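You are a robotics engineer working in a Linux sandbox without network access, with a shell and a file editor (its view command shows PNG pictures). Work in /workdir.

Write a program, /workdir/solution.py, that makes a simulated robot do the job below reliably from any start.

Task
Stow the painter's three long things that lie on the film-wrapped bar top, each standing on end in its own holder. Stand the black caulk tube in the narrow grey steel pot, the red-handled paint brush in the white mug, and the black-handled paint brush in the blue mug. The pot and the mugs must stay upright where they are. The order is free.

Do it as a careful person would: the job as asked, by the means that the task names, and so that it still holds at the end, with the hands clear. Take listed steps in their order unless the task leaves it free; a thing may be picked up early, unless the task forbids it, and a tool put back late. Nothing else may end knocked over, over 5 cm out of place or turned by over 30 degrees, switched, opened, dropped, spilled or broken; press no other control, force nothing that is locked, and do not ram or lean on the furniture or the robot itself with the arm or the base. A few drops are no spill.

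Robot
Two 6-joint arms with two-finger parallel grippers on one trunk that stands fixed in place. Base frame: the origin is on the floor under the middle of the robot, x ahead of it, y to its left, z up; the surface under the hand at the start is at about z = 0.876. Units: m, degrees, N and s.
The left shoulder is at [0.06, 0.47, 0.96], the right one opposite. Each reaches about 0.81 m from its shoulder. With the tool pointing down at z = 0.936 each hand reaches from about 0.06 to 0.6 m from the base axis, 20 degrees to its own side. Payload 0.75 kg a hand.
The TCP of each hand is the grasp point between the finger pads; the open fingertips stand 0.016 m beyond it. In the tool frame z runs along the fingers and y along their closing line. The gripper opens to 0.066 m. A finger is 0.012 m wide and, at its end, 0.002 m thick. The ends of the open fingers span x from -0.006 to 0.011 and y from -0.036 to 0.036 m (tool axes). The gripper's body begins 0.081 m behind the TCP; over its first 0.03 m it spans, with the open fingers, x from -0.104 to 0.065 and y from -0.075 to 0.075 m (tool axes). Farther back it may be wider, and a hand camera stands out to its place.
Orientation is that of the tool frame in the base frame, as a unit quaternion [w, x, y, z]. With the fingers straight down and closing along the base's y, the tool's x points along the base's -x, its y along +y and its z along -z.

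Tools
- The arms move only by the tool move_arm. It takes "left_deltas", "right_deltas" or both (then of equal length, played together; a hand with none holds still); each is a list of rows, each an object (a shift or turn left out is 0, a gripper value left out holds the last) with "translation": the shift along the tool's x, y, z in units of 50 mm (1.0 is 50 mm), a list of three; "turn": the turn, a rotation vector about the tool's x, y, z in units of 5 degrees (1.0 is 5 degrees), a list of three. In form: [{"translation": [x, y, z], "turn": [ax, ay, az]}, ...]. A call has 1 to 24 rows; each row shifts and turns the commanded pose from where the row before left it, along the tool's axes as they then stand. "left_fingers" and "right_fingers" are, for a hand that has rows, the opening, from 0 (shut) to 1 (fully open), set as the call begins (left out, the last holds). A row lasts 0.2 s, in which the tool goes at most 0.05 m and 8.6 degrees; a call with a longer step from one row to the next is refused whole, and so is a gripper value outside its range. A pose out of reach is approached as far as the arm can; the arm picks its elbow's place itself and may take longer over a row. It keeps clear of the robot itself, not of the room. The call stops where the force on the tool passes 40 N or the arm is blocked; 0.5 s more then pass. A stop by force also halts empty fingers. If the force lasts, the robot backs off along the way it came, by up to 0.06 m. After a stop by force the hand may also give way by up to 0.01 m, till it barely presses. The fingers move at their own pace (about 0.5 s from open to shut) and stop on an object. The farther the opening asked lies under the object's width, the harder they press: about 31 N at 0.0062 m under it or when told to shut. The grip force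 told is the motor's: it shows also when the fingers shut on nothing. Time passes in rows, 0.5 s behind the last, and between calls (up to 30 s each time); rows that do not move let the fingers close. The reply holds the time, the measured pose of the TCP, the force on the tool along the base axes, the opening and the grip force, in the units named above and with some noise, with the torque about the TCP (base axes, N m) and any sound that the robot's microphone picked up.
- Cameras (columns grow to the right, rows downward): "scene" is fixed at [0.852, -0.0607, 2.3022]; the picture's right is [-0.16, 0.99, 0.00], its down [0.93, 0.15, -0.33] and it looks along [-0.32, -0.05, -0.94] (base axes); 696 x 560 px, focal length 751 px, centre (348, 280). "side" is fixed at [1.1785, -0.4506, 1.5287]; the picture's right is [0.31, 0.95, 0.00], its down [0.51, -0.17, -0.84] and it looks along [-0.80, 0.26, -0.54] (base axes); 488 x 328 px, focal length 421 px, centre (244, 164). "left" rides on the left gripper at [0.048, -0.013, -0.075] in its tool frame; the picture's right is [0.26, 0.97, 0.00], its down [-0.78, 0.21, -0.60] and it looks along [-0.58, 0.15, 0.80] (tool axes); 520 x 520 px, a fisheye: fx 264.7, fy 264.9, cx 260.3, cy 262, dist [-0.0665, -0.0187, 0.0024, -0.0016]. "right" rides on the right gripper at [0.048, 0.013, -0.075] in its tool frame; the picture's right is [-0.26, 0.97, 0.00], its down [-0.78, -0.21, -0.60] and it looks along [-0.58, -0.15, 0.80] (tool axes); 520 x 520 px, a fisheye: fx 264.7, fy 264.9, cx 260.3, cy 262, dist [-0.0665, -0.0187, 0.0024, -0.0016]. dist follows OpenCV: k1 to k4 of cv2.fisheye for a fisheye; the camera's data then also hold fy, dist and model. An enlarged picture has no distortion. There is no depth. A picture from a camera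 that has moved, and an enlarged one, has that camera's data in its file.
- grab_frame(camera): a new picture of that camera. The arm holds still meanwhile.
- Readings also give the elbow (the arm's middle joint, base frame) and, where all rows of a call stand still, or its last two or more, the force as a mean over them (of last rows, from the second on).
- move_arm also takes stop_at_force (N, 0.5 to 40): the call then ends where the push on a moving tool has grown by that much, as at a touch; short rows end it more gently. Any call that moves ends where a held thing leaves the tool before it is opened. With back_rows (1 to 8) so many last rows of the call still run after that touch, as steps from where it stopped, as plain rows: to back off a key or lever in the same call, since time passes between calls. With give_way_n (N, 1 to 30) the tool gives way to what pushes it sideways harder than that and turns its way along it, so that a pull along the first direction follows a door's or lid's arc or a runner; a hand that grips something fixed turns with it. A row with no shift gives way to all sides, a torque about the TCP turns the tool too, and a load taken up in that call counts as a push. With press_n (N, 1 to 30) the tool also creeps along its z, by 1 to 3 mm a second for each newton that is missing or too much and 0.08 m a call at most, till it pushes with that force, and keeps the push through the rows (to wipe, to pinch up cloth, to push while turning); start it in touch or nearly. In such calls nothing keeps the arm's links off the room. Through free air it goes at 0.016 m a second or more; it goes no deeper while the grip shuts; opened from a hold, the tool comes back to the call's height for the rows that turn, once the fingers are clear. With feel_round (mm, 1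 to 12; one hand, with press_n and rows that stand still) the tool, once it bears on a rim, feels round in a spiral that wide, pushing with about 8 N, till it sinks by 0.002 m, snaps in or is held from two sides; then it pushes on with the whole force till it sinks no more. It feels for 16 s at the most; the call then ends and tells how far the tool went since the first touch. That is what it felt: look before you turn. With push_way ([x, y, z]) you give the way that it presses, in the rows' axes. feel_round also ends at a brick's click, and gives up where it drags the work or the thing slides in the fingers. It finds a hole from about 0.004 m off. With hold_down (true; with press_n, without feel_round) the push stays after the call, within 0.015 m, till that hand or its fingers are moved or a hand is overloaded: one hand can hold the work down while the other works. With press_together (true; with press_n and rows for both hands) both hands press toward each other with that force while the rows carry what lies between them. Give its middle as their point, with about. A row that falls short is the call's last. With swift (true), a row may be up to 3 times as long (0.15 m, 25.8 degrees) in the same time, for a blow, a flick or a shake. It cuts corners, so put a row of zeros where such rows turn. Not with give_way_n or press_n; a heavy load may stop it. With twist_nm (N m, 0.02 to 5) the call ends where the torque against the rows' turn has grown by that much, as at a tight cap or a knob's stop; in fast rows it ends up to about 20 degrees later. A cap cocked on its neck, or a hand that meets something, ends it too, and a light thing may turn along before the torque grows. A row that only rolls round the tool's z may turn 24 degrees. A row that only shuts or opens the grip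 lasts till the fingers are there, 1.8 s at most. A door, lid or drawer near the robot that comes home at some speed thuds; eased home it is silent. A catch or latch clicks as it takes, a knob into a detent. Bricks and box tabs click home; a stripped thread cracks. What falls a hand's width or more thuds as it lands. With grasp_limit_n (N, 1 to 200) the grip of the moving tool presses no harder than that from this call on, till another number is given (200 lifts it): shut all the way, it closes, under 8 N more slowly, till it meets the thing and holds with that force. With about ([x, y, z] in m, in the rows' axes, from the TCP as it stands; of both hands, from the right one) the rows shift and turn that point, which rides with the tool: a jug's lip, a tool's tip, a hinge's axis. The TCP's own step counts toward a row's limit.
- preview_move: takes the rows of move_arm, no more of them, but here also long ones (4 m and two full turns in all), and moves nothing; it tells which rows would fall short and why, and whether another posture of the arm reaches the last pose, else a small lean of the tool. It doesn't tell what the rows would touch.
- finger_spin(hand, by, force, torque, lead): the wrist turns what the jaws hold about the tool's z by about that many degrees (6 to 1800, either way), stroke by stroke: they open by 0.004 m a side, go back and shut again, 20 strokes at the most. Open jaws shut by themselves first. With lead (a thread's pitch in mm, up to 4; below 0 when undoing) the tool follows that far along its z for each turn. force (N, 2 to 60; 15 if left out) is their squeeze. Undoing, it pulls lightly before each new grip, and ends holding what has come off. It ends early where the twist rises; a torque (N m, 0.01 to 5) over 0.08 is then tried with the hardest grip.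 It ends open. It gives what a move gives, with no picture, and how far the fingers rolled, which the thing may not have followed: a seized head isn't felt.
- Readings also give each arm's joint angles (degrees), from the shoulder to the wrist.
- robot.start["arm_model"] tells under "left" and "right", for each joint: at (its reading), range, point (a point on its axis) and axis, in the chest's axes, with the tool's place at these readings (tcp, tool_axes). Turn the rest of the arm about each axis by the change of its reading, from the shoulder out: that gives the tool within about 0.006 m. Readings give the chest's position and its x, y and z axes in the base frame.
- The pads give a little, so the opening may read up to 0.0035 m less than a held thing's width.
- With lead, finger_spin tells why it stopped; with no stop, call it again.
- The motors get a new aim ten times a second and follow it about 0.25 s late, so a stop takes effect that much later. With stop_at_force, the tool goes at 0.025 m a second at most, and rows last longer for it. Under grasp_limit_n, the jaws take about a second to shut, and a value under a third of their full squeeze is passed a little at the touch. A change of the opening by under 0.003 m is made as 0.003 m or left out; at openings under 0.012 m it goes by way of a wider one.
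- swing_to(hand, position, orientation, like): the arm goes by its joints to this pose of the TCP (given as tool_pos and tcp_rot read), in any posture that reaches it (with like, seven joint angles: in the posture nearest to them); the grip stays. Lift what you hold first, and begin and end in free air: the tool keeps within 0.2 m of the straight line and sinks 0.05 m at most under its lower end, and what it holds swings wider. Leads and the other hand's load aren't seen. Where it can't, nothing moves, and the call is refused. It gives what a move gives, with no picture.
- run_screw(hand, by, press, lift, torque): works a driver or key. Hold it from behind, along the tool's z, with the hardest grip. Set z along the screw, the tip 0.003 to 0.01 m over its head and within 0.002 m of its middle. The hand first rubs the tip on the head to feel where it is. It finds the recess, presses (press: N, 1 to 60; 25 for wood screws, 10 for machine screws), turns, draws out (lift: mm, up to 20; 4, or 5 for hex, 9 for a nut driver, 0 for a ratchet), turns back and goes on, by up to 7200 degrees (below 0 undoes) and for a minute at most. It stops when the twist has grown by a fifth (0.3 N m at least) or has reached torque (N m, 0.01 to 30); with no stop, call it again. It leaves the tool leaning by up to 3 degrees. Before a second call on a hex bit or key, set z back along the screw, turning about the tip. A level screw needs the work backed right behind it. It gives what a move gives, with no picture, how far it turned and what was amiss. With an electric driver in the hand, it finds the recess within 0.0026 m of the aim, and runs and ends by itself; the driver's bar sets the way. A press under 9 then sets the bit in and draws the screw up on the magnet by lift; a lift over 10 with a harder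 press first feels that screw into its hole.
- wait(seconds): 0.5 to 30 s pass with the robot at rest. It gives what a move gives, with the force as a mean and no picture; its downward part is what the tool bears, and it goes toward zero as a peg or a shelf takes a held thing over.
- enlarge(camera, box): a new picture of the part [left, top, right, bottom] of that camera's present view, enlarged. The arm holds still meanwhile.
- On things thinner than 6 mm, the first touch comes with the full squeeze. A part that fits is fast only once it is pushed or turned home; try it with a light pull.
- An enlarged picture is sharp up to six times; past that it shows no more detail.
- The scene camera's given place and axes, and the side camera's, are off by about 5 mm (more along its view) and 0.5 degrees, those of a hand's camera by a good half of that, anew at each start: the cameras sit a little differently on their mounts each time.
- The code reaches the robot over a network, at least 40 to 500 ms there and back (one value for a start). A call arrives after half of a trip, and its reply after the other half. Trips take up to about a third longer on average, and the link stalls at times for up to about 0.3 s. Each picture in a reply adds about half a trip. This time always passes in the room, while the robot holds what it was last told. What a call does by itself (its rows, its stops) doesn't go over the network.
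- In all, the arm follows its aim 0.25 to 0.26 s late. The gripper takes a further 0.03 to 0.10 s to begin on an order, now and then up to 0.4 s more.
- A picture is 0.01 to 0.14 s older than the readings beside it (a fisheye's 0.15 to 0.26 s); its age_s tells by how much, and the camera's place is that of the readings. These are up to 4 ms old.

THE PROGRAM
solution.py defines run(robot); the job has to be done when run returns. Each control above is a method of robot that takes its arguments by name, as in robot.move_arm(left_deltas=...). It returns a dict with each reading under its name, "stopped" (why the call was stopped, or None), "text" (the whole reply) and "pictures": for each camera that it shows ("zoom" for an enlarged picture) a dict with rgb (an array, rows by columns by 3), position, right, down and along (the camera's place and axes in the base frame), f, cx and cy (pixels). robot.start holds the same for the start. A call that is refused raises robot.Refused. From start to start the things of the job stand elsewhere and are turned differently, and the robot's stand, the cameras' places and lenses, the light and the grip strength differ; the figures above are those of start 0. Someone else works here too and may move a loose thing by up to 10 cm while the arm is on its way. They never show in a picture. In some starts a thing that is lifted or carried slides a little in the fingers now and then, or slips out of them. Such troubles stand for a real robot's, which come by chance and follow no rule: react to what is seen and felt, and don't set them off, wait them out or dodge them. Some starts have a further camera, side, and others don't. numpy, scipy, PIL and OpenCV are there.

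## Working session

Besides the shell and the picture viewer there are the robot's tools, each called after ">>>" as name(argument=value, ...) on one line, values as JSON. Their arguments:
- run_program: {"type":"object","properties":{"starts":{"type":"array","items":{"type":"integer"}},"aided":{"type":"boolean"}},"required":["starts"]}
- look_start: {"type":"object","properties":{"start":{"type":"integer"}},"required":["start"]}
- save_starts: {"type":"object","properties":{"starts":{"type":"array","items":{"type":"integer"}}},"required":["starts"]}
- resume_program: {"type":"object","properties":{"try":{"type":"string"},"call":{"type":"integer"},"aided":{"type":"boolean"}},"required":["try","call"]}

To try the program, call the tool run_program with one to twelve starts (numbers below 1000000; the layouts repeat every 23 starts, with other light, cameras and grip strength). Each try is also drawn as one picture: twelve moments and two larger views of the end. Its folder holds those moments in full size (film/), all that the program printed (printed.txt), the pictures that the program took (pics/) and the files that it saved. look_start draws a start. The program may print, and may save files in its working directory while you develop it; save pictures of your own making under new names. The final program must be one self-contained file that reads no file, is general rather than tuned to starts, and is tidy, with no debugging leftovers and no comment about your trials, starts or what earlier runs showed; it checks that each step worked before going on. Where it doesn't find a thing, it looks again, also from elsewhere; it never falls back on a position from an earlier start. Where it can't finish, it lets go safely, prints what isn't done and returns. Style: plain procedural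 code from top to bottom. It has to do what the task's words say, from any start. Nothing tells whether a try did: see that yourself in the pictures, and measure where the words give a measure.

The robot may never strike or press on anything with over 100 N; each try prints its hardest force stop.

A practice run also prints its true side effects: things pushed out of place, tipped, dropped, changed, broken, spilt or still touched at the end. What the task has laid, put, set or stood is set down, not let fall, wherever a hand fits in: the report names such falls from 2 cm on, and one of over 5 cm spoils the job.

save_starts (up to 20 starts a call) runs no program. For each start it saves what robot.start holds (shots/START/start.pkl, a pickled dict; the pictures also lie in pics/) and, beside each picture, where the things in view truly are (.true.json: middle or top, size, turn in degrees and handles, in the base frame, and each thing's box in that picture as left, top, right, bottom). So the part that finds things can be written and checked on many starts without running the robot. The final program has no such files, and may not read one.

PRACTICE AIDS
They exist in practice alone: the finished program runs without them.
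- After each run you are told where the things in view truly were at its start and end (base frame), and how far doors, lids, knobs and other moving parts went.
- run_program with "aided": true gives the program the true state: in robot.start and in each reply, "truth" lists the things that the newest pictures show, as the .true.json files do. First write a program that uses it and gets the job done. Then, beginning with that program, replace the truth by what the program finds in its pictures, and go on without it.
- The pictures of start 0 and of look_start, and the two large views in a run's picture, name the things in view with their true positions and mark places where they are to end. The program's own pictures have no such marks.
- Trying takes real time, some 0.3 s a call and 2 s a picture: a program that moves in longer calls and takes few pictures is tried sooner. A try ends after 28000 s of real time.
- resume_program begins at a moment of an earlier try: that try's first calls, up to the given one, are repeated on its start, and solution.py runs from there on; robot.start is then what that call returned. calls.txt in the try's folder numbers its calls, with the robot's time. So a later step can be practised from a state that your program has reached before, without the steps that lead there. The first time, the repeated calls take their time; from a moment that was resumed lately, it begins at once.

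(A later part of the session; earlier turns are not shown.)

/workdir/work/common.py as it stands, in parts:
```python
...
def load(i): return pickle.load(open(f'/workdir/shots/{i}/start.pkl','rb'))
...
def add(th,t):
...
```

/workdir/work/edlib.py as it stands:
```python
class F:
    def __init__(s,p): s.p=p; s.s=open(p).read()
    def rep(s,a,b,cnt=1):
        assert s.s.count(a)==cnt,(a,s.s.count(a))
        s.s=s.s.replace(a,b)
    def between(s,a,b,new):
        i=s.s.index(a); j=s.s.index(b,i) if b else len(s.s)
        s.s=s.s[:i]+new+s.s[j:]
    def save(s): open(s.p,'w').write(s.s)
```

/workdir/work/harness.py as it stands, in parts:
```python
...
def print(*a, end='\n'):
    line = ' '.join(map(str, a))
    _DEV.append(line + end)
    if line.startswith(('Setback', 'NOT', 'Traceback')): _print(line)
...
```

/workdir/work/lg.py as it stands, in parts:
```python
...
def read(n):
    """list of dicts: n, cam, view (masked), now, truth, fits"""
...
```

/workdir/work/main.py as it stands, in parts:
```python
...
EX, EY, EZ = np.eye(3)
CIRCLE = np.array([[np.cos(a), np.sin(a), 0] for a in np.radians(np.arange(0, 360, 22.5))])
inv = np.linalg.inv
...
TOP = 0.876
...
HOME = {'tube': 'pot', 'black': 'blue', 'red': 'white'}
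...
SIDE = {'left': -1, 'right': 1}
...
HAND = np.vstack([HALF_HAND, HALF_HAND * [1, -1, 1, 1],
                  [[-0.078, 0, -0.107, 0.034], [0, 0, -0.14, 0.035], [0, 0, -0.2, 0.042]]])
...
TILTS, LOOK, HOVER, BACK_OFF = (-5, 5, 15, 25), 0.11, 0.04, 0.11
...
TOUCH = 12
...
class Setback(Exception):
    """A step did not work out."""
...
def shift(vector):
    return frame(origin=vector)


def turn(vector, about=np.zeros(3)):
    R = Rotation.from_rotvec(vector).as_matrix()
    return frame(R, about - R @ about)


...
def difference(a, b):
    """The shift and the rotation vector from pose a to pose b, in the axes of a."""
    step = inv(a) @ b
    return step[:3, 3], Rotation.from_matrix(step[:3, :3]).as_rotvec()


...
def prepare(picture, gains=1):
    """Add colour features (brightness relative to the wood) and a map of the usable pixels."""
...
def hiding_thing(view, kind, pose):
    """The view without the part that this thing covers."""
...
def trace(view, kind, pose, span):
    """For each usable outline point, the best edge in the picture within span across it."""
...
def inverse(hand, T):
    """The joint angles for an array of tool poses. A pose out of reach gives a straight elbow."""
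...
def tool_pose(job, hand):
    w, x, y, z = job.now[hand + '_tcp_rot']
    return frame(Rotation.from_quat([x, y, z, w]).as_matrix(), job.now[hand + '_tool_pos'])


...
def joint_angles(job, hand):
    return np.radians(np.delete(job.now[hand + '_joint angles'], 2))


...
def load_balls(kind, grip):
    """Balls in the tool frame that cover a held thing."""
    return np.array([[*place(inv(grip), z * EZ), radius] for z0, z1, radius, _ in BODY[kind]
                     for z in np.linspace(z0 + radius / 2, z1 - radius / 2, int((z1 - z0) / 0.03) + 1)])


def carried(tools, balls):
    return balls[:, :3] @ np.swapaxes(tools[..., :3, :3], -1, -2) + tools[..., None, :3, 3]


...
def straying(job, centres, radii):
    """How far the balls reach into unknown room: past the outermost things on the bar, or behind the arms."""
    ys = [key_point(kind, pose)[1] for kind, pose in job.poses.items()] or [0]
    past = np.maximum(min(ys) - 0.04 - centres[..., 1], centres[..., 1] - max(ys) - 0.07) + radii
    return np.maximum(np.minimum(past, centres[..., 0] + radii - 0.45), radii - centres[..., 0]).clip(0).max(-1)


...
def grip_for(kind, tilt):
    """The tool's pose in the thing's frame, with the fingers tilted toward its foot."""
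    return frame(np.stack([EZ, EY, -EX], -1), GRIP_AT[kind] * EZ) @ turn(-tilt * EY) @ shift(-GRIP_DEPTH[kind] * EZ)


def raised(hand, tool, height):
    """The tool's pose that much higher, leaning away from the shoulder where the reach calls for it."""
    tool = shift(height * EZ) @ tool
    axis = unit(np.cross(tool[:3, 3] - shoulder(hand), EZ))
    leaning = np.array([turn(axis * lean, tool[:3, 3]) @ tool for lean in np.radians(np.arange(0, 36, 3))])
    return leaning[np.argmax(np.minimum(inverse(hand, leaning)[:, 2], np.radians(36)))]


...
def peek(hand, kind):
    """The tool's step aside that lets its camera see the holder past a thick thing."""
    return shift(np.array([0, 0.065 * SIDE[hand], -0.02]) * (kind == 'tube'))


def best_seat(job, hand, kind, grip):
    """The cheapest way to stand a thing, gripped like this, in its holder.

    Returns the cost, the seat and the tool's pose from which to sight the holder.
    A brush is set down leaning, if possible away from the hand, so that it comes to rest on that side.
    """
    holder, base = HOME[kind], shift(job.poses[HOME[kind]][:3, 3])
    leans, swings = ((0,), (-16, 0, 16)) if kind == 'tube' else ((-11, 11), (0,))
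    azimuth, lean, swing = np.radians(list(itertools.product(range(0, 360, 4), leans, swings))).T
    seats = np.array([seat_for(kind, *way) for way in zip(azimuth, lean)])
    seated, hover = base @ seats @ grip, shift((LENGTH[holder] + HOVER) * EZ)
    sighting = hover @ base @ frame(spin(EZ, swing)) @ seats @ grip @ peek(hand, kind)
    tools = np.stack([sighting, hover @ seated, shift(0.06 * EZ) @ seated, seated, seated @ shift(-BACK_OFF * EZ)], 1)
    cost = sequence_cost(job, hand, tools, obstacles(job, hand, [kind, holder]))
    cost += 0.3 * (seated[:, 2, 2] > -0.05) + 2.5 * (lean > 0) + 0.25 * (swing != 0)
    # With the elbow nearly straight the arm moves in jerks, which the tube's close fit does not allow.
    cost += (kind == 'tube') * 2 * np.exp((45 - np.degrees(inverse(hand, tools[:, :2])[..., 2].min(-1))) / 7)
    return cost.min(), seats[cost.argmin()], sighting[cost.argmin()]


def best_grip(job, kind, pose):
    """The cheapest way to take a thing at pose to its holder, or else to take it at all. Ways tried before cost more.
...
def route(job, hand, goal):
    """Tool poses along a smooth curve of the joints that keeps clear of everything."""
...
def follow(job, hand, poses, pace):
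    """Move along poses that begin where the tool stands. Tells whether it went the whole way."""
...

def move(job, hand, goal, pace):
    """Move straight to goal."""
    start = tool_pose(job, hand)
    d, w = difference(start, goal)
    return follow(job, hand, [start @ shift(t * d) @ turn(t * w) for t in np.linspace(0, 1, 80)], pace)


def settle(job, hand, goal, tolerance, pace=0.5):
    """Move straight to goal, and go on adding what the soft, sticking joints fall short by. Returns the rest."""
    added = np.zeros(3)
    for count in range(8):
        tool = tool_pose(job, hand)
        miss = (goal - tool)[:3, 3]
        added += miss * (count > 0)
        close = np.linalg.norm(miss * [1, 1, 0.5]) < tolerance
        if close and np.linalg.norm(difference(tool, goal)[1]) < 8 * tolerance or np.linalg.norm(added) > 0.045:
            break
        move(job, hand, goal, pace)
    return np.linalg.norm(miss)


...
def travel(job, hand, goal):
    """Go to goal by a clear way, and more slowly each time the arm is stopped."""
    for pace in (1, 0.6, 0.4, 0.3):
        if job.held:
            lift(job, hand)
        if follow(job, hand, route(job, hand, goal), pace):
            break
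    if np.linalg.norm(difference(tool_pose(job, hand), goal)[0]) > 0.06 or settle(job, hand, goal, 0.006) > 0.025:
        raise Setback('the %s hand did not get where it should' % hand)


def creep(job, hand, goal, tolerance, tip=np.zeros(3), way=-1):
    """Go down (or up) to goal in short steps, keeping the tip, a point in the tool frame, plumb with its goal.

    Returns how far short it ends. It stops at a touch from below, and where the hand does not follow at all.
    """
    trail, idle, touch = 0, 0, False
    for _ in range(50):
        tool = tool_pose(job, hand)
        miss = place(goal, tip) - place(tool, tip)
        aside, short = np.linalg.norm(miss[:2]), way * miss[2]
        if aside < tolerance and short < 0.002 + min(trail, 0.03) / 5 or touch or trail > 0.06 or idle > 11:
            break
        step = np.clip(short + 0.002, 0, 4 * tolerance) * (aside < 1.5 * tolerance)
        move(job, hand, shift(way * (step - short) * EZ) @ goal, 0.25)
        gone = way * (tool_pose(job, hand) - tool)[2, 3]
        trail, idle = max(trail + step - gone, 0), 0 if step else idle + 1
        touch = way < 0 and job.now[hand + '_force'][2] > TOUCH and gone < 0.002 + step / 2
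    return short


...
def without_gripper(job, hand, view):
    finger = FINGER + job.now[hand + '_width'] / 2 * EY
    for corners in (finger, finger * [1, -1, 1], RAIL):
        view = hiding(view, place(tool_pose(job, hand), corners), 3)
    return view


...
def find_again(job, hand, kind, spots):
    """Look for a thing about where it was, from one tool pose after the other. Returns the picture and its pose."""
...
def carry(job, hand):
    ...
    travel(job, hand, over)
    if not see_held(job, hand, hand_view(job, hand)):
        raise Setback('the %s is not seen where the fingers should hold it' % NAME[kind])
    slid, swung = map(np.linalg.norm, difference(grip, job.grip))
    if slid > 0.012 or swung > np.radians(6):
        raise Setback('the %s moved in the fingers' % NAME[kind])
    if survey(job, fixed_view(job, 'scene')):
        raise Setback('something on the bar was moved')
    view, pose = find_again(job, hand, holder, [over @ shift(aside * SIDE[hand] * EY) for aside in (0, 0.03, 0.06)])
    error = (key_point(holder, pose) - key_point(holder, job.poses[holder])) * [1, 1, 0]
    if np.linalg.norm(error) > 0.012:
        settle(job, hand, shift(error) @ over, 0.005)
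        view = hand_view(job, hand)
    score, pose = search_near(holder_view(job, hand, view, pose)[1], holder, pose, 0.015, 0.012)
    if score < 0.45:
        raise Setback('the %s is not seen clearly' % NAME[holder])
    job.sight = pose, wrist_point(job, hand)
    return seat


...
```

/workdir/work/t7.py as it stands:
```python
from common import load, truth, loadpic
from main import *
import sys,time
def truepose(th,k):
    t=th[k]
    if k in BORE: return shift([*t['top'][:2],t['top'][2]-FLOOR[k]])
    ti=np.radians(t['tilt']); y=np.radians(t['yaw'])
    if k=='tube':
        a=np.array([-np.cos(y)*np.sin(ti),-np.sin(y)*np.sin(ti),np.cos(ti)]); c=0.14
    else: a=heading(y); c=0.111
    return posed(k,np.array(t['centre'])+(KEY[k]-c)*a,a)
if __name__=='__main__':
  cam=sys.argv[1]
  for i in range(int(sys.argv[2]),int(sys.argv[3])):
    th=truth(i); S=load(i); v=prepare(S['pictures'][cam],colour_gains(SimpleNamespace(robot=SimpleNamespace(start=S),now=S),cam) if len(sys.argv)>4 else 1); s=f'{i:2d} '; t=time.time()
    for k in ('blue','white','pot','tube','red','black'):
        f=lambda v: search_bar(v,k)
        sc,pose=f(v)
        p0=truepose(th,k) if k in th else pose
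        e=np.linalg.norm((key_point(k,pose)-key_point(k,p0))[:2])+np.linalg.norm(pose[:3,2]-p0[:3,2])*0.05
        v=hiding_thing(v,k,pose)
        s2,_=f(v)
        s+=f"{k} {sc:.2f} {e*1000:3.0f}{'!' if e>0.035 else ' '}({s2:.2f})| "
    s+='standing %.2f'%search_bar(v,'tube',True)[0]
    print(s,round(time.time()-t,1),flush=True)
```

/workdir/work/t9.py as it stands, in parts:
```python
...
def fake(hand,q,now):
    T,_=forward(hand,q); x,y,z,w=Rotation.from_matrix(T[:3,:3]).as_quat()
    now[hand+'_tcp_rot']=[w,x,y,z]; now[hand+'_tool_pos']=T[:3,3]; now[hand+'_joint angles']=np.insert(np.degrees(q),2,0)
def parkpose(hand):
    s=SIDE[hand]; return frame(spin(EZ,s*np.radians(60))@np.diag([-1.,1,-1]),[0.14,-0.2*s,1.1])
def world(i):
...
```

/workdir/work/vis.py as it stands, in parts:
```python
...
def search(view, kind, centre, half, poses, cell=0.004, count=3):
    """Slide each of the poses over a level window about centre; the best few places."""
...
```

View /workdir/work/a.png

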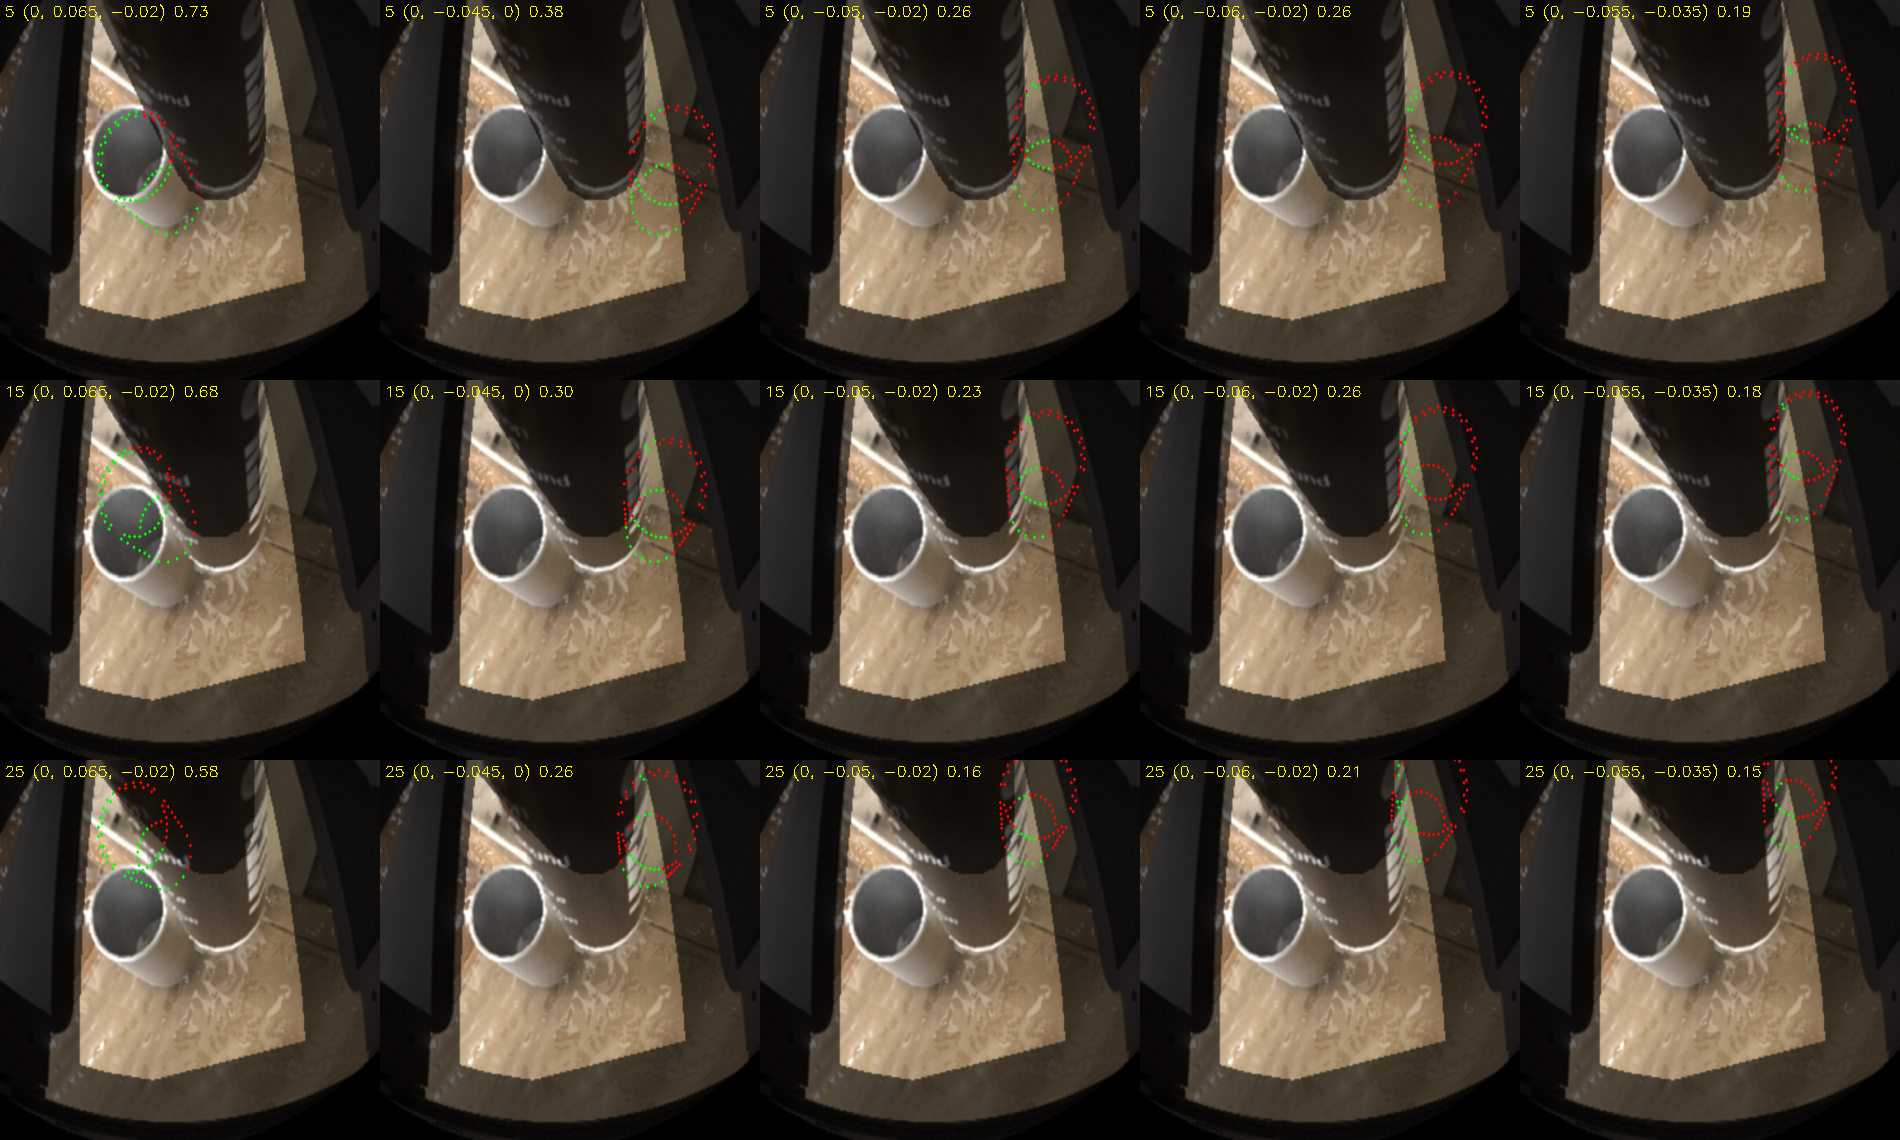

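```bash
cd /workdir/work; cat > w3.py <<'EOF'
import pickle,sys,glob,re
from main import *
L=[e for e in pickle.load(open('/workdir/runs/033_start217/log.pkl','rb')) if e[0]=='call']
e=[e for e in L if e[1]==35][0]; now=[x for x in L if x[1]==31][0][4]
pic=dict(e[5]['right']); pic['rgb']=cv2.imdecode(pic['rgb'],1)
job=SimpleNamespace(now=now); tool=tool_pose(job,'right')
view0=without_gripper(job,'right',prepare(pic))
lats=np.arange(0.06,0.135,0.01)
for tilt in (-5,5,15,25):
    g=grip_for('tube',np.radians(tilt)); tube=tool@inv(g); view=hiding_thing(view0,'tube',tube)
    print('tilt',tilt,'lateral',lats.round(2))
    for back in (0.02,0.035,0.05,0.065,0.08,0.1):
        row=[]
        for lat in lats:
            u=[trace(view,'pot',tool@shift(-np.array([0,lat,-back]))@inv(g)@shift(-(0.1+HOVER+0.004)*EZ+d),0.002)['usable'].mean() for d in [0*EZ]+list(0.012*CIRCLE[::2])]
            row.append('%.2f/%.2f'%(u[0],min(u)))
        print('  back %.3f'%back,*row)
E=[]
for f in sorted(glob.glob('/workdir/runs/0[23]*/dev.txt')):
    t=open(f).read()
    m=re.search(r'bar pot [\d.]+ \[([-\d.,]+)\]',t); o=re.findall(r'offset \[([-\d.,]+)\]',t)
    if not m or not o or 'PLAN tube' not in t.split('offset')[0]: continue
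    L=[e for e in pickle.load(open(f[:-7]+'log.pkl','rb')) if e[0]=='call']
    pot=np.array(eval(m.group(1)))[:2]; 
    rel=[e for e in L if e[2]=='move_arm' and e[3].get('right_fingers')==1 and 0.98<e[4]['right_tool_pos'][2]<1.02]
    if not rel: continue
    tcp=np.array(rel[0][4]['right_tool_pos'][:2])*1000
    if np.linalg.norm(tcp-pot)>35: continue
    E.append([*(tcp-pot),*eval(o[0])[:2]])
E=np.array(E); print(len(E))
for k in (0,0.5,1,1.5,2):
    r=E[:,:2]-k*E[:,2:]; print(k,'mean',r.mean(0).round(1),'std',r.std(0).round(1),'min',r.min(0).round(),'max',r.max(0).round())
EOF
OMP_NUM_THREADS=1 python3 w3.py
```

```text
tilt -5 lateral [0.06 0.07 0.08 0.09 0.1  0.11 0.12 0.13]
  back 0.020 0.72/0.60 0.83/0.70 0.84/0.73 0.77/0.64 0.64/0.52 0.53/0.41 0.42/0.22 0.30/0.19
  back 0.035 0.62/0.52 0.72/0.58 0.73/0.64 0.75/0.62 0.66/0.53 0.56/0.42 0.44/0.27 0.31/0.19
  back 0.050 0.56/0.44 0.62/0.52 0.64/0.58 0.67/0.59 0.66/0.55 0.55/0.42 0.45/0.28 0.33/0.20
  back 0.065 0.48/0.36 0.56/0.44 0.55/0.48 0.59/0.48 0.64/0.53 0.56/0.42 0.47/0.30 0.31/0.20
  back 0.080 0.41/0.27 0.50/0.39 0.53/0.47 0.48/0.42 0.48/0.44 0.58/0.45 0.47/0.31 0.34/0.20
  back 0.100 0.31/0.00 0.41/0.27 0.45/0.39 0.38/0.36 0.38/0.33 0.39/0.34 0.50/0.31 0.34/0.20
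tilt 5 lateral [0.06 0.07 0.08 0.09 0.1  0.11 0.12 0.13]
  back 0.020 0.70/0.57 0.81/0.67 0.88/0.70 0.76/0.64 0.67/0.56 0.56/0.42 0.47/0.28 0.34/0.19
  back 0.035 0.60/0.46 0.71/0.57 0.71/0.61 0.77/0.62 0.67/0.55 0.59/0.44 0.47/0.31 0.36/0.19
  back 0.050 0.50/0.38 0.61/0.48 0.62/0.53 0.59/0.52 0.69/0.53 0.59/0.45 0.45/0.33 0.34/0.20
  back 0.065 0.44/0.30 0.52/0.41 0.56/0.45 0.47/0.45 0.56/0.44 0.58/0.45 0.48/0.34 0.34/0.20
  back 0.080 0.34/0.17 0.44/0.31 0.53/0.36 0.44/0.36 0.42/0.34 0.48/0.34 0.48/0.34 0.34/0.20
  back 0.100 0.19/0.00 0.33/0.11 0.44/0.30 0.34/0.28 0.31/0.25 0.30/0.23 0.36/0.25 0.39/0.20
tilt 15 lateral [0.06 0.07 0.08 0.09 0.1  0.11 0.12 0.13]
  back 0.020 0.64/0.50 0.75/0.60 0.74/0.61 0.76/0.63 0.69/0.56 0.58/0.44 0.45/0.27 0.31/0.19
  back 0.035 0.54/0.39 0.64/0.50 0.61/0.51 0.60/0.47 0.67/0.51 0.58/0.44 0.45/0.30 0.33/0.20
  back 0.050 0.43/0.27 0.54/0.39 0.53/0.41 0.45/0.38 0.50/0.41 0.56/0.44 0.47/0.31 0.36/0.19
  back 0.065 0.34/0.16 0.43/0.29 0.48/0.33 0.38/0.31 0.36/0.30 0.44/0.31 0.48/0.28 0.38/0.19
  back 0.080 0.24/0.00 0.36/0.16 0.39/0.27 0.31/0.27 0.30/0.27 0.30/0.25 0.33/0.22 0.38/0.20
  back 0.100 0.00/0.00 0.17/0.00 0.28/0.03 0.23/0.20 0.25/0.20 0.23/0.17 0.22/0.16 0.22/0.09
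tilt 25 lateral [0.06 0.07 0.08 0.09 0.1  0.11 0.12 0.13]
  back 0.020 0.54/0.39 0.62/0.46 0.53/0.42 0.53/0.40 0.63/0.43 0.57/0.44 0.47/0.22 0.22/0.17
  back 0.035 0.42/0.26 0.50/0.36 0.44/0.33 0.41/0.33 0.44/0.35 0.46/0.35 0.47/0.22 0.23/0.17
  back 0.050 0.28/0.04 0.39/0.22 0.36/0.24 0.33/0.27 0.37/0.27 0.35/0.25 0.32/0.17 0.28/0.11
  back 0.065 0.12/0.00 0.27/0.00 0.26/0.19 0.27/0.21 0.29/0.21 0.27/0.17 0.22/0.11 0.19/0.09
  back 0.080 0.00/0.00 0.07/0.00 0.19/0.00 0.21/0.13 0.21/0.16 0.20/0.14 0.19/0.11 0.12/0.08
  back 0.100 0.00/0.00 0.00/0.00 0.00/0.00 0.11/0.00 0.16/0.00 0.16/0.08 0.11/0.08 0.08/0.06
30
0 mean [ 3.1 -3.1] std [ 8.6 11.6] min [-17. -26.] max [23. 20.]
0.5 mean [ 2.7 -2. ] std [ 7.  10.8] min [-13. -23.] max [18. 21.]
1 mean [ 2.2 -1. ] std [ 5.8 10.4] min [ -9. -20.] max [14. 22.]
1.5 mean [1.8 0.1] std [ 5.4 10.6] min [-13. -17.] max [11. 26.]
2 mean [1.4 1.1] std [ 5.9 11.4] min [-20. -14.] max [ 9. 34.]
```

```bash
cd /workdir/work; cat > w4.py <<'EOF'
import sys,importlib
from t9 import world,fake,parkpose
M=importlib.import_module(sys.argv[1]); globals().update({k:v for k,v in vars(M).items() if not k.startswith('__')})
SHUT=HAND.copy(); SHUT[[0,1,2],1]-=0.0095; SHUT[[6,7,8],1]+=0.0095
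def wallgap(T,B,o):
    c=carried(T,B)-o; dx=np.maximum(np.maximum(0.585-c[...,0],c[...,0]-0.78),0); dy=c[...,1]+0.497
    return (np.where(dx>0,np.hypot(dx,np.maximum(dy,0)),dy)-B[:,3]).min()*1000
def line(a,b):
    d,w=difference(a,b); return np.array([a@shift(t*d)@turn(t*w) for t in np.linspace(0,1,20)])
cases=[]; seen=set()
for i in range(23):
    P,o=world(i)
    if 'pot' in P and (key:=(*P['pot'][:2,3].round(2),*o.round(2))) not in seen: seen.add(key); cases.append((i,P,o))
for i,xy in ((0,(0.66,-0.45)),(1,(0.66,-0.45)),(0,(0.62,-0.45)),(0,(0.56,-0.47))):
    P,o=world(i); P['pot']=shift(o+[*xy,TOP+0.003]); cases.append((100+i,P,o))
for i,P,o in cases[int(sys.argv[2])::int(sys.argv[3])]:
    job=SimpleNamespace(tried={k:[] for k in HOME},now={},poses=P,held=None,missing=set(),grip=None); k='tube'
    for h in SIDE: fake(h,inverse(h,parkpose(h)),job.now)
    c,h,g,face=best_grip(job,k,P[k]); s='%3d pot %s o %s c%4.1f'%(i,(P['pot'][:2,3]*1000).round(),(o[:2]*1000).round(),c)
    t0=round(np.degrees(np.arcsin(-g[2,2])))
    for tilt in (t0,t0+10 if t0<10 else t0-10):
        g=grip_for(k,np.radians(tilt)); fake(h,inverse(h,raised(h,P[k]@g,0.06)),job.now); job.held,job.grip=k,g
        c2,seat,look=best_seat(job,h,k,g)
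        seated=shift(P['pot'][:3,3])@seat@g; hov=shift((0.1+HOVER)*EZ)@seated; B=np.vstack([SHUT,load_balls(k,g)])
        th=lambda T:np.degrees(np.arctan2(-T[1,2],T[0,2])); el=np.degrees(inverse(h,np.array([look,hov]))[:,2])
        try: r=wallgap(route(job,h,look),B,o)
        except Setback: r=np.nan
        s+=' | t%2d c%4.1f th %3.0f/%3.0f el %3.0f/%3.0f wall route%4.0f look%4.0f way%4.0f seat%4.0f'%(tilt,c2,th(look),th(hov),*el,r,wallgap(look,B,o),wallgap(line(look,hov),B,o),wallgap(seated,HAND,o))
    print(s,flush=True)
EOF
export OMP_NUM_THREADS=1; (python3 w4.py main_v11 0 2 > o0.txt & python3 w4.py main_v11 1 2 > o1.txt; wait); sort -n o0.txt o1.txt
```

```text
  0 pot [ 508. -557.] o [   0. -100.] c 0.2 | t15 c 0.1 th  72/ 72 el 106/ 92 wall route 116 look 116 way  56 seat  52 | t 5 c 0.1 th  72/ 72 el 112/ 97 wall route 116 look 116 way  57 seat  52
  1 pot [ 630. -401.] o [0. 0.] c 0.6 | t15 c 0.5 th  60/ 44 el  73/ 70 wall route  59 look  59 way  58 seat  57 | t 5 c 0.5 th  60/ 44 el  79/ 76 wall route  60 look  60 way  58 seat  57
  2 pot [ 666. -391.] o [0. 0.] c 0.9 | t15 c 0.7 th  52/ 36 el  71/ 65 wall route  51 look  51 way  51 seat  65 | t 5 c 0.6 th  56/ 40 el  72/ 67 wall route  57 look  57 way  57 seat  66
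  3 pot [ 479. -451.] o [0. 0.] c 0.2 | t15 c 0.1 th  64/ 64 el 109/ 96 wall route 113 look 143 way  86 seat  82 | t 5 c 0.1 th  64/ 64 el 114/100 wall route 118 look 144 way  86 seat  82
  4 pot [ 543. -235.] o [  0. 100.] c 1.1 | t15 c 0.6 th  52/ 36 el  71/ 69 wall route 146 look 149 way 138 seat 133 | t 5 c 0.6 th  52/ 36 el  76/ 75 wall route 146 look 149 way 138 seat 133
  5 pot [ 543. -435.] o [   0. -100.] c 0.6 | t15 c 0.1 th  64/ 64 el  95/ 78 wall route 146 look 162 way 143 seat 149 | t 5 c 0.2 th  64/ 64 el 100/ 83 wall route 146 look 163 way 143 seat 149
  6 pot [ 638. -283.] o [  0. 100.] c 1.3 | t15 c 1.1 th  48/ 32 el  63/ 59 wall route  58 look  58 way  58 seat  72 | t 5 c 0.9 th  48/ 32 el  70/ 66 wall route  59 look  59 way  59 seat  72
  7 pot [ 658. -306.] o [  0. 100.] c 1.4 | t15 c 1.1 th  44/ 28 el  68/ 62 wall route  26 look  26 way  26 seat  48 | t 5 c 0.9 th  48/ 32 el  69/ 64 wall route  31 look  31 way  31 seat  49
  8 pot [ 578. -302.] o [  0. 100.] c 0.8 | t15 c 0.5 th  60/ 44 el  68/ 67 wall route  84 look  84 way  66 seat  61 | t 5 c 0.5 th  60/ 44 el  74/ 72 wall route  84 look  84 way  66 seat  62
  9 pot [ 606. -400.] o [100.  50.] c 1.6 | t25 c 0.5 th  60/ 44 el  73/ 70 wall route 116 look 116 way  68 seat  76 | t15 c 0.4 th  64/ 48 el  75/ 73 wall route 118 look 118 way  68 seat  73
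 10 pot [ 648. -337.] o [  0. 100.] c 1.1 | t15 c 0.8 th  52/ 36 el  67/ 62 wall route  11 look  11 way   9 seat  19 | t 5 c 0.7 th  56/ 40 el  67/ 64 wall route  16 look  16 way  15 seat  20
 11 pot [ 543. -285.] o [ 0. 50.] c 0.9 | t15 c 0.4 th  48/ 48 el  86/ 67 wall route 144 look 144 way 140 seat 139 | t 5 c 0.4 th  48/ 48 el  92/ 73 wall route 145 look 145 way 141 seat 139
 12 pot [ 543. -335.] o [0. 0.] c 0.7 | t15 c 0.3 th  52/ 52 el  92/ 74 wall route 146 look 149 way 142 seat 141 | t 5 c 0.3 th  56/ 56 el  93/ 74 wall route 146 look 154 way 143 seat 144
 15 pot [ 603. -453.] o [0. 0.] c 0.4 | t15 c 0.3 th  60/ 60 el  87/ 67 wall route  32 look  32 way  15 seat  14 | t 5 c 0.3 th  60/ 60 el  93/ 73 wall route  32 look  32 way  15 seat  14
 16 pot [ 622. -392.] o [50.  0.] c 0.7 | t15 c 0.5 th  60/ 44 el  74/ 71 wall route  95 look  95 way  77 seat  73 | t 5 c 0.5 th  60/ 44 el  80/ 77 wall route  96 look  96 way  77 seat  73
 18 pot [ 643. -295.] o [  0. 100.] c 1.3 | t15 c 1.0 th  48/ 32 el  65/ 60 wall route  45 look  45 way  45 seat  60 | t 5 c 0.9 th  52/ 36 el  65/ 61 wall route  52 look  52 way  52 seat  61
 19 pot [ 583. -356.] o [  0. 100.] c 0.7 | t15 c 0.4 th  60/ 44 el  78/ 76 wall route  44 look  44 way  15 seat  16 | t 5 c 0.4 th  56/ 56 el  88/ 68 wall route  43 look  43 way  16 seat  24
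 20 pot [ 572. -333.] o [0. 0.] c 0.7 | t15 c 0.5 th  60/ 44 el  76/ 75 wall route 144 look 144 way 134 seat 129 | t 5 c 0.5 th  56/ 56 el  86/ 66 wall route 140 look 140 way 137 seat 135
 21 pot [ 590. -317.] o [  0. 100.] c 0.8 | t15 c 0.5 th  60/ 44 el  68/ 67 wall route  65 look  65 way  48 seat  43 | t 5 c 0.5 th  60/ 44 el  74/ 72 wall route  62 look  65 way  49 seat  43
100 pot [ 560. -570.] o [   0. -100.] c 0.2 | t15 c 0.1 th  64/ 64 el 102/ 86 wall route  60 look  60 way  13 seat  28 | t 5 c 0.1 th  64/ 64 el 107/ 91 wall route  61 look  61 way  13 seat  28
100 pot [ 620. -550.] o [   0. -100.] c 0.4 | t15 c 0.2 th  60/ 60 el  90/ 71 wall route  20 look  20 way  14 seat  15 | t 5 c 0.2 th  60/ 60 el  96/ 77 wall route  21 look  21 way  14 seat  15
100 pot [ 660. -550.] o [   0. -100.] c 0.6 | t15 c 0.4 th  64/ 48 el  75/ 70 wall route  12 look  12 way  11 seat  10 | t 5 c 0.4 th  56/ 56 el  89/ 68 wall route   2 look   2 way   1 seat  13
101 pot [ 660. -450.] o [0. 0.] c 0.7 | t15 c 0.5 th  60/ 44 el  71/ 66 wall route   7 look   7 way   5 seat   8 | t 5 c 0.5 th  60/ 44 el  77/ 72 wall route   8 look   8 way   6 seat   8
```

```bash
cd /workdir/work; python3 - <<'EOF'
from edlib import F
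f=F('main.py')
f.rep("return shift(np.array([0, 0.065 * SIDE[hand], -0.02]) * (kind == 'tube'))","return shift(np.array([0, 0.095 * SIDE[hand], -0.028]) * (kind == 'tube'))")
f.rep("((0,), (-16, 0, 16)) if kind == 'tube'","((0,), range(-30, 31, 10)) if kind == 'tube'")
f.rep("""+ 2.5 * (lean > 0) + 0.25 * (swing != 0)
""","""+ 2.5 * (lean > 0) + 0.9 * np.abs(swing)
    # Till the holder has been sighted, the hand may be well off where it is meant to be.
    cost += (straying(job, carried(sighting, HAND), HAND[:, 3] + 0.02) / 0.025) ** 2
""")
f.save()
EOF
export OMP_NUM_THREADS=1; (python3 w4.py main 0 2 > o0.txt & python3 w4.py main 1 2 > o1.txt; wait); sort -n o0.txt o1.txt
```

```text
  0 pot [ 508. -557.] o [   0. -100.] c 0.3 | t15 c 0.1 th  64/ 64 el 118/ 99 wall route 124 look 142 way  59 seat  56 | t 5 c 0.2 th  64/ 64 el 124/103 wall route 133 look 142 way  59 seat  56
  1 pot [ 630. -401.] o [0. 0.] c 1.1 | t15 c 1.0 th  72/ 52 el  67/ 60 wall route  81 look  83 way  66 seat  60 | t 5 c 0.8 th  72/ 52 el  72/ 66 wall route  81 look  84 way  66 seat  60
  2 pot [ 666. -391.] o [0. 0.] c 1.9 | t 5 c 1.4 th  70/ 40 el  62/ 67 wall route  77 look  77 way  73 seat  66 | t15 c 1.7 th  70/ 40 el  55/ 60 wall route  76 look  76 way  73 seat  66
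  3 pot [ 479. -451.] o [0. 0.] c 0.3 | t15 c 0.1 th  60/ 60 el 117/ 99 wall route 113 look 170 way  87 seat  84 | t 5 c 0.2 th  56/ 56 el 125/107 wall route 116 look 168 way  89 seat  86
  4 pot [ 543. -235.] o [  0. 100.] c 1.2 | t15 c 0.6 th  50/ 40 el  81/ 64 wall route 146 look 156 way 139 seat 135 | t 5 c 0.5 th  54/ 44 el  82/ 65 wall route 146 look 163 way 141 seat 137
  5 pot [ 543. -435.] o [   0. -100.] c 0.6 | t15 c 0.2 th  60/ 60 el 105/ 82 wall route 146 look 171 way 143 seat 146 | t 5 c 0.2 th  60/ 60 el 110/ 87 wall route 146 look 172 way 143 seat 146
  6 pot [ 638. -283.] o [  0. 100.] c 3.4 | t 5 c 2.7 th  66/ 36 el  51/ 60 wall route  86 look  86 way  78 seat  73 | t15 c 3.4 th  62/ 32 el  52/ 59 wall route  79 look  79 way  73 seat  72
  7 pot [ 658. -306.] o [  0. 100.] c 3.5 | t 5 c 2.7 th  66/ 36 el  51/ 59 wall route  58 look  58 way  54 seat  50 | t15 c 3.5 th  62/ 32 el  52/ 57 wall route  50 look  50 way  48 seat  49
  8 pot [ 578. -302.] o [  0. 100.] c 1.5 | t15 c 1.3 th  72/ 52 el  59/ 56 wall route  95 look 113 way  69 seat  66 | t 5 c 1.0 th  72/ 52 el  65/ 62 wall route  91 look 114 way  69 seat  66
  9 pot [ 606. -400.] o [100.  50.] c 2.0 | t25 c 1.0 th  72/ 52 el  68/ 61 wall route 132 look 148 way  68 seat  71 | t15 c 0.7 th  76/ 56 el  68/ 63 wall route 145 look 150 way  68 seat  68
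 10 pot [ 648. -337.] o [  0. 100.] c 2.5 | t15 c 2.2 th  66/ 36 el  56/ 62 wall route  34 look  34 way  23 seat  19 | t 5 c 1.7 th  70/ 40 el  55/ 64 wall route  31 look  41 way  27 seat  20
 11 pot [ 543. -285.] o [ 0. 50.] c 0.9 | t15 c 0.4 th  54/ 44 el  87/ 72 wall route 146 look 162 way 141 seat 137 | t 5 c 0.4 th  58/ 48 el  88/ 73 wall route 146 look 169 way 142 seat 139
 12 pot [ 543. -335.] o [0. 0.] c 0.7 | t15 c 0.3 th  58/ 48 el  93/ 78 wall route 146 look 168 way 142 seat 139 | t 5 c 0.3 th  58/ 48 el  98/ 83 wall route 146 look 169 way 142 seat 139
 15 pot [ 603. -453.] o [0. 0.] c 0.7 | t15 c 0.5 th  74/ 64 el  80/ 62 wall route  61 look  61 way  18 seat  16 | t 5 c 0.4 th  74/ 64 el  85/ 68 wall route  62 look  62 way  18 seat  17
 16 pot [ 622. -392.] o [50.  0.] c 1.2 | t15 c 0.9 th  72/ 52 el  67/ 61 wall route 125 look 125 way  80 seat  77 | t 5 c 0.8 th  72/ 52 el  73/ 67 wall route 108 look 126 way  80 seat  78
 18 pot [ 643. -295.] o [  0. 100.] c 3.2 | t 5 c 2.5 th  66/ 36 el  53/ 61 wall route  69 look  73 way  65 seat  61 | t15 c 3.2 th  62/ 32 el  54/ 60 wall route  66 look  66 way  60 seat  60
 19 pot [ 583. -356.] o [  0. 100.] c 1.1 | t15 c 0.8 th  76/ 56 el  65/ 62 wall route  77 look  77 way  17 seat  23 | t 5 c 0.7 th  76/ 56 el  70/ 68 wall route  64 look  78 way  17 seat  24
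 20 pot [ 572. -333.] o [0. 0.] c 1.1 | t15 c 0.9 th  72/ 52 el  69/ 65 wall route 146 look 171 way 137 seat 133 | t 5 c 0.8 th  76/ 56 el  68/ 66 wall route 145 look 178 way 139 seat 135
 21 pot [ 590. -317.] o [  0. 100.] c 1.5 | t15 c 1.2 th  72/ 52 el  60/ 56 wall route  94 look  94 way  51 seat  47 | t 5 c 1.0 th  72/ 52 el  65/ 62 wall route  86 look  95 way  51 seat  48
100 pot [ 560. -570.] o [   0. -100.] c 0.4 | t15 c 0.3 th  76/ 76 el  99/ 74 wall route  93 look  93 way  13 seat  21 | t 5 c 0.3 th  76/ 76 el 104/ 79 wall route  93 look  93 way  13 seat  21
100 pot [ 620. -550.] o [   0. -100.] c 0.6 | t15 c 0.4 th  74/ 64 el  85/ 66 wall route  51 look  51 way  21 seat  17 | t 5 c 0.4 th  74/ 64 el  91/ 72 wall route  52 look  52 way  21 seat  17
100 pot [ 660. -550.] o [   0. -100.] c 0.9 | t15 c 0.7 th  76/ 56 el  71/ 61 wall route  32 look  32 way  18 seat  13 | t 5 c 0.6 th  76/ 56 el  77/ 68 wall route  32 look  32 way  18 seat  13
101 pot [ 660. -450.] o [0. 0.] c 1.3 | t15 c 1.2 th  74/ 44 el  62/ 66 wall route  29 look  29 way  15 seat   8 | t 5 c 0.9 th  72/ 52 el  71/ 63 wall route  26 look  26 way  17 seat  11
```

```bash
cd /workdir/work; python3 - <<'EOF'
from edlib import F
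f=F('main.py')
f.rep('''def move(job, hand, goal, pace):
''','''def bumped(job, hand):
    """Whether the last move ended against something. With the elbow nearly straight, friction alone can stop it."""
    return bool(job.now['stopped']) and joint_angles(job, hand)[2] > np.radians(55)


def move(job, hand, goal, pace):
''')
f.rep('''            break
        move(job, hand, goal, pace)
    return np.linalg.norm(miss)
''','''            break
        move(job, hand, goal, pace)
        if bumped(job, hand):
            break
    return np.linalg.norm((goal - tool_pose(job, hand))[:3, 3])
''')
f.rep('''    """Go to goal by a clear way, and more slowly each time the arm is stopped."""''','''    """Go to goal by a clear way, and more slowly each time that friction stops the arm."""''')
f.rep('''        if follow(job, hand, route(job, hand, goal), pace):
            break
''','''        if follow(job, hand, route(job, hand, goal), pace):
            break
        if bumped(job, hand):
            raise Setback('the %s hand met something' % hand)
''')
f.rep('''        touch = way < 0 and job.now[hand + '_force'][2] > TOUCH and gone < 0.002 + step / 2
''','''        touch = bumped(job, hand) or way < 0 and job.now[hand + '_force'][2] > TOUCH and gone < 0.002 + step / 2
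''')
f.rep('''It stops at a touch from below, and where the hand does not follow at all.''','''It stops at a bump or a touch from below, and where the hand does not follow.''')
f.rep('''    view, pose = find_again(job, hand, holder, [over @ shift(aside * SIDE[hand] * EY) for aside in (0, 0.03, 0.06)])
''','''    asides = (0, -0.025) if kind == 'tube' else (0, 0.03, 0.06)
    view, pose = find_again(job, hand, holder, [over @ shift(aside * SIDE[hand] * EY) for aside in asides])
''')
f.rep("    if np.linalg.norm(error) > 0.012:\n        settle(job, hand, shift(error) @ over","    if np.linalg.norm(error) > 0.01:\n        settle(job, hand, shift(error) @ over")
f.save()
EOF
sed -i 's/    for count in range(8):/    for count in range(8):/' main.py; grep -n -A14 "^def settle" main.py; awk 'length>120' main.py; cat u2.py | head -30; python3 - <<'EOF'
import pickle
L=[e for e in pickle.load(open('/workdir/runs/033_start217/log.pkl','rb')) if e[0]=='call']
for e in L:
    if e[1] in (39,40,45,50): print(e[1],e[2],e[4].get('truth'))
EOF
```

```text
862:def settle(job, hand, goal, tolerance, pace=0.5):
863-    """Move straight to goal, and go on adding what the soft, sticking joints fall short by. Returns the rest."""
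864-    added = np.zeros(3)
865-    for count in range(8):
866-        tool = tool_pose(job, hand)
867-        miss = (goal - tool)[:3, 3]
868-        added += miss * (count > 0)
869-        close = np.linalg.norm(miss * [1, 1, 0.5]) < tolerance
870-        if close and np.linalg.norm(difference(tool, goal)[1]) < 8 * tolerance or np.linalg.norm(added) > 0.045:
871-            break
872-        move(job, hand, goal, pace)
873-        if bumped(job, hand):
874-            break
875-    return np.linalg.norm((goal - tool_pose(job, hand))[:3, 3])
876-
from lg import *
def pose_of(now,h):
    return tool_pose(SimpleNamespace(now=now),h)
def seqs(run):
    L=pickle.load(open(rundir(run)+'/log.pkl','rb')); now={}; grip=None; out=[]; cur=[]; on=False
    for i,e in enumerate(L):
        if e[0]=='held' and e[1]=='tube' and e[2]>0:
            h='right' if now['right_width']<0.06 else 'left'; grip=inv(e[3])@pose_of(now,h); on=True
        if e[0]!='call': continue
        prev=now; now={**now,**e[4]}
        if not on: continue
        if e[2]=='move_arm' and h+'_deltas' in e[3]:
            if h+'_fingers' in e[3]: on=False; out.append(cur); cur=[]; continue
            T=pose_of(prev,h); G=T.copy()
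            for r in e[3][h+'_deltas']: G=G@shift(np.array(r['translation'])*0.05)@turn(np.radians(np.array(r.get('turn',[0,0,0]))*5))
            N=pose_of(now,h); tip=inv(grip)[:3,3]
            cur.append((e[1],(place(G,tip)-place(T,tip))*1000,(place(N,tip)-place(T,tip))*1000,(place(G,tip)-place(N,tip))*1000,np.degrees(np.linalg.norm(difference(N,G)[1])),now[h+'_force'],place(N,tip)[2]*1000,np.array(now[h+'_joint angles'])))
        elif e[2]=='enlarge' and cur: out.append(cur); cur=[]
    return out
if __name__=='__main__':
  for run in sys.argv[2:]:
    S=seqs(run); print(run,[len(s) for s in S],'max aside',[round(max([np.hypot(*m[3][:2]) for m in s[1:]] or [0]),1) for s in S])
    if sys.argv[1]=='v':
        for s in S:
            for m in s: print('  #%d cmd %s got %s miss %s rot %.1f F %s z %.0f'%(m[0],np.round(m[1],1),np.round(m[2],1),np.round(m[3][:2],1),m[4],np.round(m[5]),m[6]), np.delete(m[7],2))
            print()
39 move_arm [{'name': 'latex caulk tube', 'centre': [0.651, -0.338, 1.14], 'size': [0.048, 0.046, 0.28], 'yaw': -62.0, 'tilt': 0, 'foot_top_z': [1.0, 1.281]}, {'name': 'stick pot', 'top': [0.648, -0.337, 0.88], 'size': [0.04, 0.04], 'yaw': -10.0}, {'name': 'sash brush', 'centre': [0.441, 0.25, 0.895], 'size': [0.222, 0.038, 0.016], 'yaw': -180.0, 'tilt': 0, 'foot_top_z': [0.886, 0.903]}, {'name': 'mug', 'top': [0.49, 0.408, 0.883], 'size': [0.051, 0.051], 'yaw': 0.0}, {'name': 'paint brush', 'centre': [0.41, 0.1, 0.895], 'size': [0.222, 0.038, 0.016], 'yaw': -77.0, 'tilt': 0, 'foot_top_z': [0.886, 0.904]}, {'name': 'mug', 'top': [0.6, 0.16, 0.892], 'size': [0.051, 0.051], 'yaw': 0.0}, {'name': 'stirrer pot', 'centre': [0.648, -0.337, 0.926], 'size': [0.06, 0.06, 0.1], 'yaw': -10.0, 'tilt': 0, 'foot_top_z': [0.876, 0.976]}]
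40 grab_frame [{'name': 'latex caulk tube', 'centre': [0.651, -0.338, 1.14], 'size': [0.048, 0.046, 0.28], 'yaw': -62.0, 'tilt': 0, 'foot_top_z': [1.0, 1.281]}, {'name': 'stick pot', 'top': [0.648, -0.337, 0.88], 'size': [0.04, 0.04], 'yaw': -10.0}, {'name': 'sash brush', 'centre': [0.441, 0.25, 0.895], 'size': [0.222, 0.038, 0.016], 'yaw': -180.0, 'tilt': 0, 'foot_top_z': [0.886, 0.903]}, {'name': 'mug', 'top': [0.49, 0.408, 0.883], 'size': [0.051, 0.051], 'yaw': 0.0}, {'name': 'paint brush', 'centre': [0.41, 0.1, 0.895], 'size': [0.222, 0.038, 0.016], 'yaw': -77.0, 'tilt': 0, 'foot_top_z': [0.886, 0.904]}, {'name': 'mug', 'top': [0.6, 0.16, 0.892], 'size': [0.051, 0.051], 'yaw': 0.0}, {'name': 'stirrer pot', 'centre': [0.648, -0.337, 0.926], 'size': [0.06, 0.06, 0.1], 'yaw': -10.0, 'tilt': 0, 'foot_top_z': [0.876, 0.976]}]
45 grab_frame [{'name': 'latex caulk tube', 'centre': [0.649, -0.339, 1.125], 'size': [0.048, 0.046, 0.28], 'yaw': -62.0, 'tilt': 1, 'foot_top_z': [0.985, 1.266]}, {'name': 'stick pot', 'top': [0.648, -0.337, 0.88], 'size': [0.04, 0.04], 'yaw': -10.0}, {'name': 'sash brush', 'centre': [0.441, 0.25, 0.895], 'size': [0.222, 0.038, 0.016], 'yaw': -180.0, 'tilt': 0, 'foot_top_z': [0.886, 0.903]}, {'name': 'mug', 'top': [0.49, 0.408, 0.883], 'size': [0.051, 0.051], 'yaw': 0.0}, {'name': 'paint brush', 'centre': [0.41, 0.1, 0.895], 'size': [0.222, 0.038, 0.016], 'yaw': -77.0, 'tilt': 0, 'foot_top_z': [0.886, 0.904]}, {'name': 'mug', 'top': [0.6, 0.16, 0.892], 'size': [0.051, 0.051], 'yaw': 0.0}, {'name': 'stirrer pot', 'centre': [0.648, -0.337, 0.926], 'size': [0.06, 0.06, 0.1], 'yaw': -10.0, 'tilt': 0, 'foot_top_z': [0.876, 0.976]}]
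50 move_arm [{'name': 'latex caulk tube', 'centre': [0.647, -0.339, 1.115], 'size': [0.048, 0.046, 0.28], 'yaw': -62.0, 'tilt': 1, 'foot_top_z': [0.974, 1.255]}, {'name': 'stick pot', 'top': [0.648, -0.337, 0.88], 'size': [0.04, 0.04], 'yaw': -10.0}, {'name': 'sash brush', 'centre': [0.441, 0.25, 0.895], 'size': [0.222, 0.038, 0.016], 'yaw': -180.0, 'tilt': 0, 'foot_top_z': [0.886, 0.903]}, {'name': 'mug', 'top': [0.49, 0.408, 0.883], 'size': [0.051, 0.051], 'yaw': 0.0}, {'name': 'paint brush', 'centre': [0.41, 0.1, 0.895], 'size': [0.222, 0.038, 0.016], 'yaw': -77.0, 'tilt': 0, 'foot_top_z': [0.886, 0.904]}, {'name': 'mug', 'top': [0.6, 0.16, 0.892], 'size': [0.051, 0.051], 'yaw': 0.0}, {'name': 'stirrer pot', 'centre': [0.648, -0.337, 0.926], 'size': [0.06, 0.06, 0.1], 'yaw': -10.0, 'tilt': 0, 'foot_top_z': [0.876, 0.976]}]
```

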